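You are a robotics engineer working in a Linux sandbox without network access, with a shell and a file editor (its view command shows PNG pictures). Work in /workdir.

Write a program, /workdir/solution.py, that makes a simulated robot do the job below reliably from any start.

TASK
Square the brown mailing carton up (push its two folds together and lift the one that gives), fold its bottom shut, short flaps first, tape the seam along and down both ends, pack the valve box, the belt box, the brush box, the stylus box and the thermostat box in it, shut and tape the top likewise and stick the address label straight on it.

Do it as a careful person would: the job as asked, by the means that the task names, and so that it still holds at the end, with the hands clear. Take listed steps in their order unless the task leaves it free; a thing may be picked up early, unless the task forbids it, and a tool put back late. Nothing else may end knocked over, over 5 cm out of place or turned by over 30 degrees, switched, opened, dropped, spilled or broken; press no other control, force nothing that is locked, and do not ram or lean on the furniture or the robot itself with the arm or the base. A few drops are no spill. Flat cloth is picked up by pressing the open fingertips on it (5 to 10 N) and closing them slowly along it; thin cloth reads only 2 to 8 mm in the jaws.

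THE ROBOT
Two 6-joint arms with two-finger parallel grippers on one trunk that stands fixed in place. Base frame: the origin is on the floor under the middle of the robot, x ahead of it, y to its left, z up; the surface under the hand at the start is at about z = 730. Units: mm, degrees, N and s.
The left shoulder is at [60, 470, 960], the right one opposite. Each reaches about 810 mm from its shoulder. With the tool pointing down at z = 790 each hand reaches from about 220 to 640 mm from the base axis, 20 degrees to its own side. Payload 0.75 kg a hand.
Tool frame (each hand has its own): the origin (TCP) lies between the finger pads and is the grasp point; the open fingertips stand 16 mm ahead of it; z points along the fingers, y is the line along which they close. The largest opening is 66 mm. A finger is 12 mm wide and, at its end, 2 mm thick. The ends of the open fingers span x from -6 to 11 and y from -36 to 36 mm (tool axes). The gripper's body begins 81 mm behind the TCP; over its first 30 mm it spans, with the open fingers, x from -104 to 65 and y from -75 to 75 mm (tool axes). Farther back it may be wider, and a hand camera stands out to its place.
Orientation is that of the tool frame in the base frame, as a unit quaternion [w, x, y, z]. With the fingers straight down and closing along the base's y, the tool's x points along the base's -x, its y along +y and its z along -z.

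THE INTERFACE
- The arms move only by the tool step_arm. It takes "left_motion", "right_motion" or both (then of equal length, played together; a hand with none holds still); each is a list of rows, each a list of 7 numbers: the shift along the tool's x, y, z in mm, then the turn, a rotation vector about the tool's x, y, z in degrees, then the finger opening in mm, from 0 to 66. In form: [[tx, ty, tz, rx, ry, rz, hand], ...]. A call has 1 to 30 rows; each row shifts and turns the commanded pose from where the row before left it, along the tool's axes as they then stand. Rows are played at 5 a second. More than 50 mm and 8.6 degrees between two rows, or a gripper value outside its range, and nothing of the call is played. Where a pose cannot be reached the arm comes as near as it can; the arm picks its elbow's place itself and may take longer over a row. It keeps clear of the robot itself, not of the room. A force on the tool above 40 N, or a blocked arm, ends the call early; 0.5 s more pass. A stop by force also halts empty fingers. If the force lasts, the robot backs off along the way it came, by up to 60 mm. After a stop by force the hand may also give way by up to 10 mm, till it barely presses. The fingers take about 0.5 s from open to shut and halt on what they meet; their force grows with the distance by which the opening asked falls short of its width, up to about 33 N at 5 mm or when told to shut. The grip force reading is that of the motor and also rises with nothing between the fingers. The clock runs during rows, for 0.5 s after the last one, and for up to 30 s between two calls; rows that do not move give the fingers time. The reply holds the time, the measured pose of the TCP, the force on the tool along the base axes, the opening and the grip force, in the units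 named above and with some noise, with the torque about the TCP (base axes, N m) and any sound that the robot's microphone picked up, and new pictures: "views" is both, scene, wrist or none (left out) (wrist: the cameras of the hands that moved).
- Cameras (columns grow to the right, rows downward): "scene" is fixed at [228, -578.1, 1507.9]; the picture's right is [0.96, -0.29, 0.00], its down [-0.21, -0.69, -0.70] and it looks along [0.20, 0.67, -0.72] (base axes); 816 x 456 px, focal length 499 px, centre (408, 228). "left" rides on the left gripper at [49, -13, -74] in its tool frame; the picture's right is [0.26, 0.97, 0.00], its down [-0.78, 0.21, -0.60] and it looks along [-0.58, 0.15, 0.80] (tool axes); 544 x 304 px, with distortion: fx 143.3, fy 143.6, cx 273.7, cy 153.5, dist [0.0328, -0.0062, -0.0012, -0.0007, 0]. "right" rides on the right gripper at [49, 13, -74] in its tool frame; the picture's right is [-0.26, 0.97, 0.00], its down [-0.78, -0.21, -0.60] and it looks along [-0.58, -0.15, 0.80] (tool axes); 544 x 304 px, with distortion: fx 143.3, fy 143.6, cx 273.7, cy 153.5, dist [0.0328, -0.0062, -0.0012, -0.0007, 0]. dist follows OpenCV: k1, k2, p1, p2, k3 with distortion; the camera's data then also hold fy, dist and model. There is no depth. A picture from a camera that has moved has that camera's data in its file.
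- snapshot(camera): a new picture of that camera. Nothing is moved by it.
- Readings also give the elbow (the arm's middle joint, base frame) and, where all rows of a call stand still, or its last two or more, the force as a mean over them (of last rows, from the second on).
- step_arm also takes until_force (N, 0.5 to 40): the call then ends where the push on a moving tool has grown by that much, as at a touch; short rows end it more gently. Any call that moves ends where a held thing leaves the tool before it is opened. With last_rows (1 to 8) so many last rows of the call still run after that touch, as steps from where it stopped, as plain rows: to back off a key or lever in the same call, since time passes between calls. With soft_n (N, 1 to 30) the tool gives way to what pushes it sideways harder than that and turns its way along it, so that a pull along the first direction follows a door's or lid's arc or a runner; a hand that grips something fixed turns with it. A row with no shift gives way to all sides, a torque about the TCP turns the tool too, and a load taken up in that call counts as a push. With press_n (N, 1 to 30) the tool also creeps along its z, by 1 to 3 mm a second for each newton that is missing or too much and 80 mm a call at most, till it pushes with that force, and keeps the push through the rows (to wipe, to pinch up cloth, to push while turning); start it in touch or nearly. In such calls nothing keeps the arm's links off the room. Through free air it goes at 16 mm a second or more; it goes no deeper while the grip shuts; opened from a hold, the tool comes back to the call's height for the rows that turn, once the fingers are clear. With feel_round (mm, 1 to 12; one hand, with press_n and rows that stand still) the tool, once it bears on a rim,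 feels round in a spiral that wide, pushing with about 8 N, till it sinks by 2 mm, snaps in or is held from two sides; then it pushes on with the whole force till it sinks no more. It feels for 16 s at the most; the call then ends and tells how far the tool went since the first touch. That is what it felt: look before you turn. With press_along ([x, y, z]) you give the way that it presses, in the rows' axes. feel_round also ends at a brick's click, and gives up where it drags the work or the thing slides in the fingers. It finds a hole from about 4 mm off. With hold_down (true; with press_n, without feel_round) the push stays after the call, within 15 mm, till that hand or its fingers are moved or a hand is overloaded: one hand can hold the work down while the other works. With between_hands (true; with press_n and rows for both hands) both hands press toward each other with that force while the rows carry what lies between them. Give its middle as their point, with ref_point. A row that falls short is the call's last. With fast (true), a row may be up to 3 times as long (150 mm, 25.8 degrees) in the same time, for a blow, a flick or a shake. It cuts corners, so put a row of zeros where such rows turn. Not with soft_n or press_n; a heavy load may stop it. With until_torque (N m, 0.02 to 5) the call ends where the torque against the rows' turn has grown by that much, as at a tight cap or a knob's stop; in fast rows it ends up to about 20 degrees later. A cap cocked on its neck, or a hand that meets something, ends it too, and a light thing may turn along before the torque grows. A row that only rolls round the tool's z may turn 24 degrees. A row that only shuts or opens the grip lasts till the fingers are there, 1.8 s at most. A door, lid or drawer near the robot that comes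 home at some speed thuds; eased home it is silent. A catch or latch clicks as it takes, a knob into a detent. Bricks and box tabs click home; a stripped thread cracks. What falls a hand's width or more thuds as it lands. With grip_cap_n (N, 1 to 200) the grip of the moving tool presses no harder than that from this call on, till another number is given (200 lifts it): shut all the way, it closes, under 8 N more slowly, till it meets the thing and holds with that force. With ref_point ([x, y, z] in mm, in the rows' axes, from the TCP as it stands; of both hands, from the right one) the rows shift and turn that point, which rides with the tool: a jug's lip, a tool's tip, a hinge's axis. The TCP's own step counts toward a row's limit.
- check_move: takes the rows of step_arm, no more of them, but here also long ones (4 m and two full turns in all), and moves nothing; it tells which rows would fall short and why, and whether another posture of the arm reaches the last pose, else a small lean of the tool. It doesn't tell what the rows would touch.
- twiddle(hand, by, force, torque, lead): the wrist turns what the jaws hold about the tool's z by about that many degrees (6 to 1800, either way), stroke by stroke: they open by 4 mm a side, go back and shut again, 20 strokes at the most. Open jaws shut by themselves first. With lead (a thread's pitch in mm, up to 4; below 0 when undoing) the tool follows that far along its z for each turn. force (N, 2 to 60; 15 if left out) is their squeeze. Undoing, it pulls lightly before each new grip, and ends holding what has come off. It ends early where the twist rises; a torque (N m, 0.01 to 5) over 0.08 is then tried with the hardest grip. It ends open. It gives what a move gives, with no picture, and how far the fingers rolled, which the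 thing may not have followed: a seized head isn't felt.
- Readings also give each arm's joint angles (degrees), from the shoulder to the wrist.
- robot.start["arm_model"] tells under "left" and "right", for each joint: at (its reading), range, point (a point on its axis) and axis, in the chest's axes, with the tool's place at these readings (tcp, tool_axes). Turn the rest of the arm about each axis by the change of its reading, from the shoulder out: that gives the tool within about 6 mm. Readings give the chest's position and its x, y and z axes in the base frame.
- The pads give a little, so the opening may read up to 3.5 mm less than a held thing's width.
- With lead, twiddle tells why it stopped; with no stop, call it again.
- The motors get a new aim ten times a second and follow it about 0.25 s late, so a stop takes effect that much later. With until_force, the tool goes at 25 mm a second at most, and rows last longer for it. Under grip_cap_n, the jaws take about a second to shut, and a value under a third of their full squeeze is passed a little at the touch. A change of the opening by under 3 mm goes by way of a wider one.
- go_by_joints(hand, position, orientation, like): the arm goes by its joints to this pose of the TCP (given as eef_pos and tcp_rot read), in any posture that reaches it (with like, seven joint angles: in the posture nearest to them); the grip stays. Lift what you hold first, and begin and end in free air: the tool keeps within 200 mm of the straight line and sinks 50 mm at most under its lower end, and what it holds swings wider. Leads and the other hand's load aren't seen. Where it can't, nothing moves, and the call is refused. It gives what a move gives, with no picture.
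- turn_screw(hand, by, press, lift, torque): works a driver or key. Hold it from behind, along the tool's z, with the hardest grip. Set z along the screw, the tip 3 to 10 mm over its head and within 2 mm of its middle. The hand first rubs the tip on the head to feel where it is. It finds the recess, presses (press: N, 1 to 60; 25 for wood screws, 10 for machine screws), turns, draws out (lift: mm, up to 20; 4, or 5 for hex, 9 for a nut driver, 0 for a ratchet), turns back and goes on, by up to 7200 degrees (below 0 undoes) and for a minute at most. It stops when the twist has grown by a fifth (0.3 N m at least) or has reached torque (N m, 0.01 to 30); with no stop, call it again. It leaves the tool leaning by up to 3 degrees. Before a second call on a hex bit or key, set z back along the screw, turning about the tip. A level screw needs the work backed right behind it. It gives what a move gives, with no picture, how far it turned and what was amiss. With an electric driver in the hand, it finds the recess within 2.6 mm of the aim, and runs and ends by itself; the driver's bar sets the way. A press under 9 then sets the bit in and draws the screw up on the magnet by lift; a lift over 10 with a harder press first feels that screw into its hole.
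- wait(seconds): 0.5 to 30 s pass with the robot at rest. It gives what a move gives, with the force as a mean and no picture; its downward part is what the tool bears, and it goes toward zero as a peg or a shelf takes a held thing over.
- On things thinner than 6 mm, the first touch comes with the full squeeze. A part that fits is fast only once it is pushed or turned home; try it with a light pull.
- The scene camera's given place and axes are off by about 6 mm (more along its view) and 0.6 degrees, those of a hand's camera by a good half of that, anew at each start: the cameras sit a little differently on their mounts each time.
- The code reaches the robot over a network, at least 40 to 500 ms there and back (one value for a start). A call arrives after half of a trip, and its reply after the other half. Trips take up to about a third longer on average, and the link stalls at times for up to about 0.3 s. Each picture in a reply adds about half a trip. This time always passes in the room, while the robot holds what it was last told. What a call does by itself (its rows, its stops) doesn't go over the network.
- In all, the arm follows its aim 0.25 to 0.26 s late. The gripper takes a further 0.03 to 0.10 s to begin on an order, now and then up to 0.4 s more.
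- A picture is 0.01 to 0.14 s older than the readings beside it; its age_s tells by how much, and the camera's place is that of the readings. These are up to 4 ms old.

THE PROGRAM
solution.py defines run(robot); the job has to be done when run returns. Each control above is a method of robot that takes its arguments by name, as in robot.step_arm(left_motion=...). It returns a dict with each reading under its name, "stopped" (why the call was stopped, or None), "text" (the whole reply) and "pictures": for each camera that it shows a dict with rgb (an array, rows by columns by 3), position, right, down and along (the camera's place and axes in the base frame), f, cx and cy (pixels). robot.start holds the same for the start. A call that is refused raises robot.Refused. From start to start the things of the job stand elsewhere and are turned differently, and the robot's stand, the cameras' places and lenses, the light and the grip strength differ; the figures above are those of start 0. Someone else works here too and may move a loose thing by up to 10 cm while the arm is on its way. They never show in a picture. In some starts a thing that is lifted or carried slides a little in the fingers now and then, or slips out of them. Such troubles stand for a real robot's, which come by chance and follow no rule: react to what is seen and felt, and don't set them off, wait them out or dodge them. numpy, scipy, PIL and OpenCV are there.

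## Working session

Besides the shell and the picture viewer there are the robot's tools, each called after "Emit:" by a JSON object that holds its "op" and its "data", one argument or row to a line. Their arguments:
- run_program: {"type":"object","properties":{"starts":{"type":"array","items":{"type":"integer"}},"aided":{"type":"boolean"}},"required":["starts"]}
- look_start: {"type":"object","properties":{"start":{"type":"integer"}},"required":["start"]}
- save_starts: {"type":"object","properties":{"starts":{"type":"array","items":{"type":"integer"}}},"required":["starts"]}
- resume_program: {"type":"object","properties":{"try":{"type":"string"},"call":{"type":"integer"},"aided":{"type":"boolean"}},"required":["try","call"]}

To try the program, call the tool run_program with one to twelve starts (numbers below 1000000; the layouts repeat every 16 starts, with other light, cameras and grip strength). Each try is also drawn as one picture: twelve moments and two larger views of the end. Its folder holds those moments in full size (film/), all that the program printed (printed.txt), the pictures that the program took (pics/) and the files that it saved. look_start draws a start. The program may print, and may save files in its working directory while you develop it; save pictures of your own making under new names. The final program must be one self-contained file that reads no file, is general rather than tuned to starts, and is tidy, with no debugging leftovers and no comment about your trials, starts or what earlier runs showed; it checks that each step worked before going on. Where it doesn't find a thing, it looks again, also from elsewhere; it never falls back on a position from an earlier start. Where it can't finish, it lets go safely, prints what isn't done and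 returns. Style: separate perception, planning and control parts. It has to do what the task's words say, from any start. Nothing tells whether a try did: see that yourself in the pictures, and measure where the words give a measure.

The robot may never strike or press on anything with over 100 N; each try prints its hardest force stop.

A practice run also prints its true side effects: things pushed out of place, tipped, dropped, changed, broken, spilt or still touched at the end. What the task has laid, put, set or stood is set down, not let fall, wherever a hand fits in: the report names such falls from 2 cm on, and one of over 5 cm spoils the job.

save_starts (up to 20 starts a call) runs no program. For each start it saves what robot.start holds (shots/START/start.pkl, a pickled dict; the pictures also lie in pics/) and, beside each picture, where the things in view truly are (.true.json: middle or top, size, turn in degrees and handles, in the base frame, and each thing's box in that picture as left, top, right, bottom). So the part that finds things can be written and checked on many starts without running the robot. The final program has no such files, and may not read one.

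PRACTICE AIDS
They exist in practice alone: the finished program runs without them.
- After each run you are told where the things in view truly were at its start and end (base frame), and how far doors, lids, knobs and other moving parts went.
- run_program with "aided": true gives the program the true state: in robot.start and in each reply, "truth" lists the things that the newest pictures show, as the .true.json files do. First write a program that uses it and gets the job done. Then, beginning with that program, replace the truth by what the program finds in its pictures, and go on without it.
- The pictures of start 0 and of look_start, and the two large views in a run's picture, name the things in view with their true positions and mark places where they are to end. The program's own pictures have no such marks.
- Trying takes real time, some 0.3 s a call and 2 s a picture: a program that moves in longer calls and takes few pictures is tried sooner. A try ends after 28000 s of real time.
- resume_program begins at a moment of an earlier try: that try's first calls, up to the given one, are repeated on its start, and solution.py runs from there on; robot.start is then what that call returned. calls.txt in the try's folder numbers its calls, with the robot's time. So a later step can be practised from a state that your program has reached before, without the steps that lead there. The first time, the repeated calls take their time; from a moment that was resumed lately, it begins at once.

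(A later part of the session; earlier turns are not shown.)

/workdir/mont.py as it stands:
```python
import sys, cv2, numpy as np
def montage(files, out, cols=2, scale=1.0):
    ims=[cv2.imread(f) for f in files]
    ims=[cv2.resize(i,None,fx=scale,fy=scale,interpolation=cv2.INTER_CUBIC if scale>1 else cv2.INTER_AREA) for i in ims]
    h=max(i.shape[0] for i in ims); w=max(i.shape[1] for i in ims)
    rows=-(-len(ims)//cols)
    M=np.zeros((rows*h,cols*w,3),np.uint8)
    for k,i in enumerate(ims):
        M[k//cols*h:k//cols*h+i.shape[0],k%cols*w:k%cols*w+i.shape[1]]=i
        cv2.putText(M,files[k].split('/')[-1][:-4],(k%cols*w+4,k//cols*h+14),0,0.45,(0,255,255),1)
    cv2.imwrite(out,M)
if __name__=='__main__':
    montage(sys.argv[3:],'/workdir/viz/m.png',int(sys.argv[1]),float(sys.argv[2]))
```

Emit:
{"op": "run_program", "data": {
  "starts": [8,9,10,11,12,13,14,15],
  "aided": true
}}

```text
start 8: the program ran to its end; ended at 51 s after 36 calls; force stops 0; side effects: none; picture: runs/057_start8/film.png
truly, at the start (base frame, mm): brown mailing carton middle [406.0, 18.0, 732.0], turned -87.0 degrees; valve box middle [535.0, 421.0, 758.0], turned 2.0 degrees; brown mailing carton inside top [362.0, 16.0, 813.0], turned -87.0 degrees; belt box middle [549.0, 306.0, 751.0], turned 2.0 degrees; brush box middle [412.0, 413.0, 753.0], turned 2.0 degrees; stylus box middle [449.0, 297.0, 750.0], turned 2.0 degrees; thermostat box middle [365.0, 309.0, 755.0], turned 2.0 degrees; address label middle [597.0, -277.0, 805.0], turned -92.0 degrees; brown mailing carton back bottom flap middle [325.0, -147.0, 741.0], turned to 0.0 degrees (shut 90.0, open 0.0); brown mailing carton back wall middle [416.0, -141.0, 741.0], turned to 178.0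 degrees (shut 90.0, open 0.0); brown mailing carton front bottom flap middle [315.0, 13.0, 732.0], turned to 0.0 degrees (shut 90.0, open 0.0); brown mailing carton left bottom flap middle [317.0, 43.0, 738.0], turned to 0.0 degrees (shut 90.0, open 0.0); order board middle [459.0, 353.0, 734.0], turned -88.0 degrees; brown mailing carton left wall middle [404.0, 48.0, 738.0], turned to 2.0 degrees (shut 90.0, open 0.0); brown mailing carton back top flap middle [507.0, -136.0, 741.0], turned to 0.0 degrees (shut 90.0, open 0.0); brown mailing carton front top flap middle [497.0, 24.0, 732.0], turned to 0.0 degrees (shut 90.0, open 0.0)
truly, at the end (base frame, mm): valve box middle [535.0, 421.0, 758.0], turned 2.0 degrees; belt box middle [549.0, 306.0, 751.0], turned 2.0 degrees; brush box middle [412.0, 413.0, 753.0], turned 2.0 degrees; stylus box middle [449.0, 297.0, 750.0], turned 2.0 degrees; thermostat box middle [365.0, 309.0, 755.0], turned 2.0 degrees; address label middle [597.0, -277.0, 805.0], turned -92.0 degrees
truly, parts that move: brown mailing carton back bottom flap turns from 90 (shut) to 0 (open) degrees: 0 at the start, 0 to 0 on the way, 0 at the end; brown mailing carton back wall turns from 90 (shut) to 0 (open) degrees: 178 at the start, 178 to 178 on the way, 178 at the end; brown mailing carton front bottom flap turns from 90 (shut) to 0 (open) degrees: 0 at the start, 0 to 0 on the way, 0 at the end; brown mailing carton left bottom flap turns from 90 (shut) to 0 (open) degrees: 0 at the start, 0 to 0 on the way, 0 at the end; brown mailing carton left wall turns from 90 (shut) to 0 (open) degrees: 2 at the start, 2 to 2 on the way, 2 at the end; brown mailing carton back top flap turns from 90 (shut) to 0 (open) degrees: 0 at the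 start, 0 to 0 on the way, 0 at the end; brown mailing carton front top flap turns from 90 (shut) to 0 (open) degrees: 0 at the start, 0 to 0 on the way, 0 at the end; brown mailing carton left top flap turns from 90 (shut) to 0 (open) degrees: 0 at the start, 0 to 0 on the way, 0 at the end

start 9: the program ran to its end; ended at 49 s after 36 calls; force stops 0; side effects: none; picture: runs/057_start9/film.png
truly, at the start (base frame, mm): brown mailing carton middle [390.0, 55.0, 732.0], turned -90.0 degrees; valve box middle [315.0, 469.0, 758.0], turned 87.0 degrees; brown mailing carton inside top [345.0, 55.0, 813.0], turned -90.0 degrees; belt box middle [431.0, 473.0, 751.0], turned 87.0 degrees; brush box middle [313.0, 346.0, 753.0], turned 87.0 degrees; stylus box middle [431.0, 373.0, 750.0], turned 87.0 degrees; thermostat box middle [412.0, 290.0, 755.0], turned 87.0 degrees; address label middle [559.0, -280.0, 805.0], turned -90.0 degrees; order board middle [377.0, 388.0, 734.0], turned -3.0 degrees; brown mailing carton back bottom flap middle [299.0, -105.0, 741.0], turned to 0.0 degrees (shut 90.0, open 0.0); brown mailing carton front bottom flap middle [299.0, 55.0, 732.0], turned to 0.0 degrees (shut 90.0, open 0.0); brown mailing carton back wall middle [390.0, -105.0, 741.0], turned to 178.0 degrees (shut 90.0, open 0.0); brown mailing carton left bottom flap middle [303.0, 85.0, 738.0], turned to 0.0 degrees (shut 90.0, open 0.0); brown mailing carton left wall middle [390.0, 85.0, 738.0], turned to 2.0 degrees (shut 90.0, open 0.0); brown mailing carton back top flap middle [481.0, -105.0, 741.0], turned to 0.0 degrees (shut 90.0, open 0.0); brown mailing carton front top flap middle [481.0, 55.0, 732.0], turned to 0.0 degrees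 (shut 90.0, open 0.0)
truly, at the end (base frame, mm): valve box middle [315.0, 469.0, 758.0], turned 87.0 degrees; brown mailing carton inside top [345.0, 55.0, 813.0], turned -90.0 degrees; belt box middle [431.0, 473.0, 751.0], turned 87.0 degrees; brush box middle [313.0, 346.0, 753.0], turned 87.0 degrees; stylus box middle [431.0, 373.0, 750.0], turned 87.0 degrees; thermostat box middle [412.0, 290.0, 755.0], turned 87.0 degrees; address label middle [559.0, -280.0, 805.0], turned -90.0 degrees
truly, parts that move: brown mailing carton back bottom flap turns from 90 (shut) to 0 (open) degrees: 0 at the start, 0 to 0 on the way, 0 at the end; brown mailing carton front bottom flap turns from 90 (shut) to 0 (open) degrees: 0 at the start, 0 to 0 on the way, 0 at the end; brown mailing carton back wall turns from 90 (shut) to 0 (open) degrees: 178 at the start, 178 to 178 on the way, 178 at the end; brown mailing carton left bottom flap turns from 90 (shut) to 0 (open) degrees: 0 at the start, 0 to 0 on the way, 0 at the end; brown mailing carton left wall turns from 90 (shut) to 0 (open) degrees: 2 at the start, 2 to 2 on the way, 2 at the end; brown mailing carton back top flap turns from 90 (shut) to 0 (open) degrees: 0 at the start, 0 to 0 on the way, 0 at the end; brown mailing carton front top flap turns from 90 (shut) to 0 (open) degrees: 0 at the start, 0 to 0 on the way, 0 at the end; brown mailing carton left top flap turns from 90 (shut) to 0 (open) degrees: 0 at the start, 0 to 0 on the way, 0 at the end

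start 10: the program ran to its end; ended at 51 s after 36 calls; force stops 0; side effects: none; picture: runs/057_start10/film.png
truly, at the start (base frame, mm): brown mailing carton middle [490.0, 105.0, 732.0], turned -90.0 degrees; valve box middle [413.0, 364.0, 758.0], turned 170.0 degrees; brown mailing carton inside top [445.0, 105.0, 813.0], turned -90.0 degrees; belt box middle [423.0, 480.0, 751.0], turned 170.0 degrees; brush box middle [534.0, 346.0, 753.0], turned 170.0 degrees; stylus box middle [523.0, 467.0, 750.0], turned 170.0 degrees; thermostat box middle [603.0, 437.0, 755.0], turned 170.0 degrees; address label middle [659.0, -230.0, 805.0], turned -90.0 degrees; brown mailing carton back bottom flap middle [399.0, -55.0, 741.0], turned to 0.0 degrees (shut 90.0, open 0.0); brown mailing carton front bottom flap middle [399.0, 105.0, 732.0], turned to 0.0 degrees (shut 90.0, open 0.0); brown mailing carton back wall middle [490.0, -55.0, 741.0], turned to 178.0 degrees (shut 90.0, open 0.0); brown mailing carton left bottom flap middle [403.0, 135.0, 738.0], turned to 0.0 degrees (shut 90.0, open 0.0); brown mailing carton left wall middle [490.0, 135.0, 738.0], turned to 2.0 degrees (shut 90.0, open 0.0); brown mailing carton back top flap middle [581.0, -55.0, 741.0], turned to 0.0 degrees (shut 90.0, open 0.0); order board middle [501.0, 415.0, 734.0], turned 80.0 degrees; brown mailing carton front top flap middle [581.0, 105.0, 732.0], turned to 0.0 degrees (shut 90.0, open 0.0)
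truly, at the end (base frame, mm): brown mailing carton middle [490.0, 105.0, 732.0], turned -90.0 degrees; valve box middle [413.0, 364.0, 758.0], turned 170.0 degrees; brown mailing carton inside top [445.0, 105.0, 813.0], turned -90.0 degrees; belt box middle [423.0, 480.0, 751.0], turned 170.0 degrees; brush box middle [534.0, 346.0, 753.0], turned 170.0 degrees; stylus box middle [523.0, 467.0, 750.0], turned 170.0 degrees; thermostat box middle [603.0, 437.0, 755.0], turned 170.0 degrees; address label middle [659.0, -230.0, 805.0], turned -90.0 degrees
truly, parts that move: brown mailing carton back bottom flap turns from 90 (shut) to 0 (open) degrees: 0 at the start, 0 to 0 on the way, 0 at the end; brown mailing carton front bottom flap turns from 90 (shut) to 0 (open) degrees: 0 at the start, 0 to 0 on the way, 0 at the end; brown mailing carton back wall turns from 90 (shut) to 0 (open) degrees: 178 at the start, 178 to 178 on the way, 178 at the end; brown mailing carton left bottom flap turns from 90 (shut) to 0 (open) degrees: 0 at the start, 0 to 0 on the way, 0 at the end; brown mailing carton left wall turns from 90 (shut) to 0 (open) degrees: 2 at the start, 2 to 2 on the way, 2 at the end; brown mailing carton back top flap turns from 90 (shut) to 0 (open) degrees: 0 at the start, 0 to 0 on the way, 0 at the end; brown mailing carton front top flap turns from 90 (shut) to 0 (open) degrees: 0 at the start, 0 to 0 on the way, 0 at the end; brown mailing carton left top flap turns from 90 (shut) to 0 (open) degrees: 0 at the start, 0 to 0 on the way, 0 at the end

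start 11: the program ran to its end; ended at 49 s after 36 calls; force stops 0; side effects: none; picture: runs/057_start11/film.png
truly, at the start (base frame, mm): valve box middle [432.0, 454.0, 758.0], turned 16.0 degrees; brown mailing carton inside top [400.0, 25.0, 813.0], turned -123.0 degrees; belt box middle [475.0, 346.0, 751.0], turned 16.0 degrees; brush box middle [315.0, 416.0, 753.0], turned 16.0 degrees; stylus box middle [380.0, 313.0, 750.0], turned 16.0 degrees; thermostat box middle [295.0, 303.0, 755.0], turned 16.0 degrees; address label middle [550.0, -327.0, 805.0], turned -91.0 degrees; order board middle [376.0, 369.0, 734.0], turned -74.0 degrees; brown mailing carton back bottom flap middle [273.0, -82.0, 741.0], turned to 0.0 degrees (shut 90.0, open 0.0); brown mailing carton back wall middle [349.0, -133.0, 741.0], turned to 178.0 degrees (shut 90.0, open 0.0); brown mailing carton front bottom flap middle [361.0, 51.0, 732.0], turned to 0.0 degrees (shut 90.0, open 0.0); brown mailing carton left bottom flap middle [381.0, 74.0, 738.0], turned to 0.0 degrees (shut 90.0, open 0.0); brown mailing carton left wall middle [454.0, 26.0, 738.0], turned to 2.0 degrees (shut 90.0, open 0.0); brown mailing carton right bottom flap middle [260.0, -110.0, 735.0], turned to -0.0 degrees (shut 90.0, open 0.0); brown mailing carton right wall middle [333.0, -158.0, 735.0], turned to 2.0 degrees (shut 90.0, open 0.0); brown mailing carton back top flap middle [426.0, -183.0, 741.0], turned to 0.0 degrees (shut 90.0, open 0.0)
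truly, at the end (base frame, mm): valve box middle [432.0, 454.0, 758.0], turned 16.0 degrees; brown mailing carton inside top [400.0, 25.0, 813.0], turned -123.0 degrees; belt box middle [475.0, 346.0, 751.0], turned 16.0 degrees; address label middle [550.0, -327.0, 805.0], turned -91.0 degrees
truly, parts that move: brown mailing carton back bottom flap turns from 90 (shut) to 0 (open) degrees: 0 at the start, 0 to 0 on the way, 0 at the end; brown mailing carton back wall turns from 90 (shut) to 0 (open) degrees: 178 at the start, 178 to 178 on the way, 178 at the end; brown mailing carton front bottom flap turns from 90 (shut) to 0 (open) degrees: 0 at the start, 0 to 0 on the way, 0 at the end; brown mailing carton left bottom flap turns from 90 (shut) to 0 (open) degrees: 0 at the start, 0 to 0 on the way, 0 at the end; brown mailing carton left wall turns from 90 (shut) to 0 (open) degrees: 2 at the start, 2 to 2 on the way, 2 at the end; brown mailing carton right bottom flap turns from 90 (shut) to 0 (open) degrees: -0 at the start, -0 to -0 on the way, -0 at the end; brown mailing carton right wall turns from 90 (shut) to 0 (open) degrees: 2 at the start, 2 to 2 on the way, 2 at the end; brown mailing carton back top flap turns from 90 (shut) to 0 (open) degrees: 0 at the start, 0 to 0 on the way, 0 at the end

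start 12: the program ran to its end; ended at 55 s after 36 calls; force stops 0; side effects: none; picture: runs/057_start12/film.png
truly, at the start (base frame, mm): brown mailing carton middle [310.0, 18.0, 732.0], turned -94.0 degrees; valve box middle [422.0, 444.0, 758.0], turned 11.0 degrees; brown mailing carton inside top [266.0, 21.0, 813.0], turned -94.0 degrees; belt box middle [453.0, 332.0, 751.0], turned 11.0 degrees; brush box middle [302.0, 418.0, 753.0], turned 11.0 degrees; stylus box middle [356.0, 309.0, 750.0], turned 11.0 degrees; thermostat box middle [270.0, 308.0, 755.0], turned 11.0 degrees; address label middle [492.0, -262.0, 805.0], turned -95.0 degrees; brown mailing carton left top flap middle [399.0, 43.0, 738.0], turned to 0.0 degrees (shut 90.0, open 0.0); brown mailing carton left wall middle [312.0, 48.0, 738.0], turned to 2.0 degrees (shut 90.0, open 0.0); brown mailing carton front top flap middle [401.0, 12.0, 732.0], turned to 0.0 degrees (shut 90.0, open 0.0); brown mailing carton left bottom flap middle [225.0, 54.0, 738.0], turned to 0.0 degrees (shut 90.0, open 0.0); brown mailing carton back wall middle [300.0, -141.0, 741.0], turned to 178.0 degrees (shut 90.0, open 0.0); brown mailing carton back top flap middle [391.0, -147.0, 741.0], turned to 0.0 degrees (shut 90.0, open 0.0); brown mailing carton front bottom flap middle [219.0, 24.0, 732.0], turned to 0.0 degrees (shut 90.0, open 0.0); brown mailing carton back bottom flap middle [209.0, -135.0, 741.0], turned to 0.0 degrees (shut 90.0, open 0.0)
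truly, at the end (base frame, mm): valve box middle [422.0, 444.0, 758.0], turned 11.0 degrees; belt box middle [453.0, 332.0, 751.0], turned 11.0 degrees; brush box middle [302.0, 418.0, 753.0], turned 11.0 degrees; stylus box middle [356.0, 309.0, 750.0], turned 11.0 degrees; thermostat box middle [270.0, 308.0, 755.0], turned 11.0 degrees; address label middle [492.0, -262.0, 805.0], turned -95.0 degrees; red tape gun middle [350.0, -446.0, 759.0], turned -3.0 degrees
truly, parts that move: brown mailing carton left top flap turns from 90 (shut) to 0 (open) degrees: 0 at the start, 0 to 0 on the way, 0 at the end; brown mailing carton left wall turns from 90 (shut) to 0 (open) degrees: 2 at the start, 2 to 2 on the way, 2 at the end; brown mailing carton front top flap turns from 90 (shut) to 0 (open) degrees: 0 at the start, 0 to 0 on the way, 0 at the end; brown mailing carton left bottom flap turns from 90 (shut) to 0 (open) degrees: 0 at the start, 0 to 0 on the way, 0 at the end; brown mailing carton back wall turns from 90 (shut) to 0 (open) degrees: 178 at the start, 178 to 178 on the way, 178 at the end; brown mailing carton back top flap turns from 90 (shut) to 0 (open) degrees: 0 at the start, 0 to 0 on the way, 0 at the end; brown mailing carton front bottom flap turns from 90 (shut) to 0 (open) degrees: 0 at the start, 0 to 0 on the way, 0 at the end; brown mailing carton back bottom flap turns from 90 (shut) to 0 (open) degrees: 0 at the start, 0 to 0 on the way, 0 at the end

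start 13: the program ran to its end; ended at 50 s after 36 calls; force stops 0; side effects: none; picture: runs/057_start13/film.png
truly, at the start (base frame, mm): brown mailing carton middle [477.0, 55.0, 732.0], turned -99.0 degrees; valve box middle [414.0, 308.0, 758.0], turned 171.0 degrees; brown mailing carton inside top [433.0, 62.0, 813.0], turned -99.0 degrees; belt box middle [421.0, 424.0, 751.0], turned 171.0 degrees; brush box middle [536.0, 293.0, 753.0], turned 171.0 degrees; stylus box middle [521.0, 414.0, 750.0], turned 171.0 degrees; thermostat box middle [602.0, 386.0, 755.0], turned 171.0 degrees; address label middle [639.0, -279.0, 805.0], turned -88.0 degrees; brown mailing carton back bottom flap middle [363.0, -89.0, 741.0], turned to 0.0 degrees (shut 90.0, open 0.0); order board middle [501.0, 361.0, 734.0], turned 81.0 degrees; brown mailing carton front bottom flap middle [387.0, 69.0, 732.0], turned to 0.0 degrees (shut 90.0, open 0.0); brown mailing carton back wall middle [453.0, -103.0, 741.0], turned to 178.0 degrees (shut 90.0, open 0.0); brown mailing carton left bottom flap middle [395.0, 98.0, 738.0], turned to 0.0 degrees (shut 90.0, open 0.0); brown mailing carton left wall middle [481.0, 85.0, 738.0], turned to 2.0 degrees (shut 90.0, open 0.0); brown mailing carton back top flap middle [543.0, -117.0, 741.0], turned to 0.0 degrees (shut 90.0, open 0.0); brown mailing carton front top flap middle [567.0, 41.0, 732.0], turned to 0.0 degrees (shut 90.0, open 0.0)
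truly, at the end (base frame, mm): brown mailing carton middle [477.0, 55.0, 732.0], turned -99.0 degrees; valve box middle [414.0, 308.0, 758.0], turned 171.0 degrees; brown mailing carton inside top [433.0, 62.0, 813.0], turned -99.0 degrees; belt box middle [421.0, 424.0, 751.0], turned 171.0 degrees; brush box middle [536.0, 293.0, 753.0], turned 171.0 degrees; stylus box middle [521.0, 414.0, 750.0], turned 171.0 degrees; thermostat box middle [602.0, 386.0, 755.0], turned 171.0 degrees; address label middle [639.0, -279.0, 805.0], turned -88.0 degrees
truly, parts that move: brown mailing carton back bottom flap turns from 90 (shut) to 0 (open) degrees: 0 at the start, 0 to 0 on the way, 0 at the end; brown mailing carton front bottom flap turns from 90 (shut) to 0 (open) degrees: 0 at the start, 0 to 0 on the way, 0 at the end; brown mailing carton back wall turns from 90 (shut) to 0 (open) degrees: 178 at the start, 178 to 178 on the way, 178 at the end; brown mailing carton left bottom flap turns from 90 (shut) to 0 (open) degrees: 0 at the start, 0 to 0 on the way, 0 at the end; brown mailing carton left wall turns from 90 (shut) to 0 (open) degrees: 2 at the start, 2 to 2 on the way, 2 at the end; brown mailing carton back top flap turns from 90 (shut) to 0 (open) degrees: 0 at the start, 0 to 0 on the way, 0 at the end; brown mailing carton front top flap turns from 90 (shut) to 0 (open) degrees: 0 at the start, 0 to 0 on the way, 0 at the end; brown mailing carton left top flap turns from 90 (shut) to 0 (open) degrees: 0 at the start, 0 to 0 on the way, 0 at the end

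start 14: the program ran to its end; ended at 50 s after 36 calls; force stops 0; side effects: none; picture: runs/057_start14/film.png
truly, at the start (base frame, mm): brown mailing carton middle [412.0, 54.0, 732.0], turned -71.0 degrees; valve box middle [489.0, 398.0, 758.0], turned -3.0 degrees; brown mailing carton inside top [370.0, 40.0, 813.0], turned -71.0 degrees; belt box middle [494.0, 281.0, 751.0], turned -3.0 degrees; brush box middle [366.0, 400.0, 753.0], turned -3.0 degrees; stylus box middle [394.0, 281.0, 750.0], turned -3.0 degrees; thermostat box middle [310.0, 300.0, 755.0], turned -3.0 degrees; address label middle [543.0, -273.0, 805.0], turned -85.0 degrees; brown mailing carton front bottom flap middle [326.0, 24.0, 732.0], turned to 0.0 degrees (shut 90.0, open 0.0); brown mailing carton left bottom flap middle [320.0, 54.0, 738.0], turned to 0.0 degrees (shut 90.0, open 0.0); brown mailing carton back bottom flap middle [378.0, -127.0, 741.0], turned to 0.0 degrees (shut 90.0, open 0.0); brown mailing carton left wall middle [402.0, 82.0, 738.0], turned to 2.0 degrees (shut 90.0, open 0.0); brown mailing carton back wall middle [464.0, -97.0, 741.0], turned to 178.0 degrees (shut 90.0, open 0.0); order board middle [408.0, 336.0, 734.0], turned -93.0 degrees; brown mailing carton left top flap middle [485.0, 111.0, 738.0], turned to 0.0 degrees (shut 90.0, open 0.0); brown mailing carton front top flap middle [499.0, 84.0, 732.0], turned to 0.0 degrees (shut 90.0, open 0.0)
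truly, at the end (base frame, mm): valve box middle [489.0, 398.0, 758.0], turned -3.0 degrees; brown mailing carton inside top [370.0, 40.0, 813.0], turned -71.0 degrees; belt box middle [494.0, 281.0, 751.0], turned -3.0 degrees; brush box middle [366.0, 400.0, 753.0], turned -3.0 degrees; stylus box middle [394.0, 281.0, 750.0], turned -3.0 degrees; thermostat box middle [310.0, 300.0, 755.0], turned -3.0 degrees; address label middle [543.0, -273.0, 805.0], turned -85.0 degrees
truly, parts that move: brown mailing carton front bottom flap turns from 90 (shut) to 0 (open) degrees: 0 at the start, 0 to 0 on the way, 0 at the end; brown mailing carton left bottom flap turns from 90 (shut) to 0 (open) degrees: 0 at the start, 0 to 0 on the way, 0 at the end; brown mailing carton back bottom flap turns from 90 (shut) to 0 (open) degrees: 0 at the start, 0 to 0 on the way, 0 at the end; brown mailing carton left wall turns from 90 (shut) to 0 (open) degrees: 2 at the start, 2 to 2 on the way, 2 at the end; brown mailing carton back wall turns from 90 (shut) to 0 (open) degrees: 178 at the start, 178 to 178 on the way, 178 at the end; brown mailing carton left top flap turns from 90 (shut) to 0 (open) degrees: 0 at the start, 0 to 0 on the way, 0 at the end; brown mailing carton front top flap turns from 90 (shut) to 0 (open) degrees: 0 at the start, 0 to 0 on the way, 0 at the end; brown mailing carton back top flap turns from 90 (shut) to 0 (open) degrees: 0 at the start, 0 to 0 on the way, 0 at the end

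start 15: the program ran to its end; ended at 50 s after 36 calls; force stops 0; side effects: none; picture: runs/057_start15/film.png
truly, at the start (base frame, mm): brown mailing carton middle [316.0, 78.0, 732.0], turned -95.0 degrees; valve box middle [355.0, 464.0, 758.0], turned 87.0 degrees; brown mailing carton inside top [271.0, 82.0, 813.0], turned -95.0 degrees; belt box middle [472.0, 468.0, 751.0], turned 87.0 degrees; brush box middle [353.0, 341.0, 753.0], turned 87.0 degrees; stylus box middle [471.0, 368.0, 750.0], turned 87.0 degrees; thermostat box middle [452.0, 285.0, 755.0], turned 87.0 degrees; address label middle [509.0, -280.0, 805.0], turned -90.0 degrees; brown mailing carton left wall middle [318.0, 108.0, 738.0], turned to 2.0 degrees (shut 90.0, open 0.0); brown mailing carton front bottom flap middle [225.0, 87.0, 732.0], turned to 0.0 degrees (shut 90.0, open 0.0); brown mailing carton left bottom flap middle [231.0, 116.0, 738.0], turned to 0.0 degrees (shut 90.0, open 0.0); brown mailing carton back wall middle [301.0, -81.0, 741.0], turned to 178.0 degrees (shut 90.0, open 0.0); brown mailing carton back bottom flap middle [210.0, -72.0, 741.0], turned to 0.0 degrees (shut 90.0, open 0.0); brown mailing carton front top flap middle [407.0, 70.0, 732.0], turned to 0.0 degrees (shut 90.0, open 0.0); brown mailing carton left top flap middle [405.0, 100.0, 738.0], turned to 0.0 degrees (shut 90.0, open 0.0); brown mailing carton back top flap middle [392.0, -89.0, 741.0], turned to 0.0 degrees (shut 90.0, open 0.0)
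truly, at the end (base frame, mm): valve box middle [355.0, 464.0, 758.0], turned 87.0 degrees; brown mailing carton inside top [271.0, 82.0, 813.0], turned -95.0 degrees; belt box middle [472.0, 468.0, 751.0], turned 87.0 degrees; brush box middle [353.0, 341.0, 753.0], turned 87.0 degrees; stylus box middle [471.0, 368.0, 750.0], turned 87.0 degrees; thermostat box middle [452.0, 285.0, 755.0], turned 87.0 degrees; address label middle [509.0, -280.0, 805.0], turned -90.0 degrees
truly, parts that move: brown mailing carton left wall turns from 90 (shut) to 0 (open) degrees: 2 at the start, 2 to 2 on the way, 2 at the end; brown mailing carton front bottom flap turns from 90 (shut) to 0 (open) degrees: 0 at the start, 0 to 0 on the way, 0 at the end; brown mailing carton left bottom flap turns from 90 (shut) to 0 (open) degrees: 0 at the start, 0 to 0 on the way, 0 at the end; brown mailing carton back wall turns from 90 (shut) to 0 (open) degrees: 178 at the start, 178 to 178 on the way, 178 at the end; brown mailing carton back bottom flap turns from 90 (shut) to 0 (open) degrees: 0 at the start, 0 to 0 on the way, 0 at the end; brown mailing carton front top flap turns from 90 (shut) to 0 (open) degrees: 0 at the start, 0 to 0 on the way, 0 at the end; brown mailing carton left top flap turns from 90 (shut) to 0 (open) degrees: 0 at the start, 0 to 0 on the way, 0 at the end; brown mailing carton back top flap turns from 90 (shut) to 0 (open) degrees: 0 at the start, 0 to 0 on the way, 0 at the end
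```

```bash
cd /workdir; ls runs/056_start4 runs/056_start4/pics | head -40 | tr '\n' ' '; python3 mont.py 4 0.8 runs/056_start4/pics/*t.png
```

```text
runs/056_start4: calls.txt film film.png log.pkl pics printed.txt solution.py  runs/056_start4/pics: 000_left.json 000_left.png 000_right.json 000_right.png 000_scene.json 000_scene.png 006_left.json 006_left.png 007_right.json 007_right.png 011_left.json 011_left.png 012_right.json 012_right.png 016_left.json 016_left.png 017_right.json 017_right.png 022_left.json 022_left.png 023_right.json 023_right.png 027_left.json 027_left.png 028_right.json 028_right.png 032_left.json 032_left.png 033_right.json 033_right.png 
```

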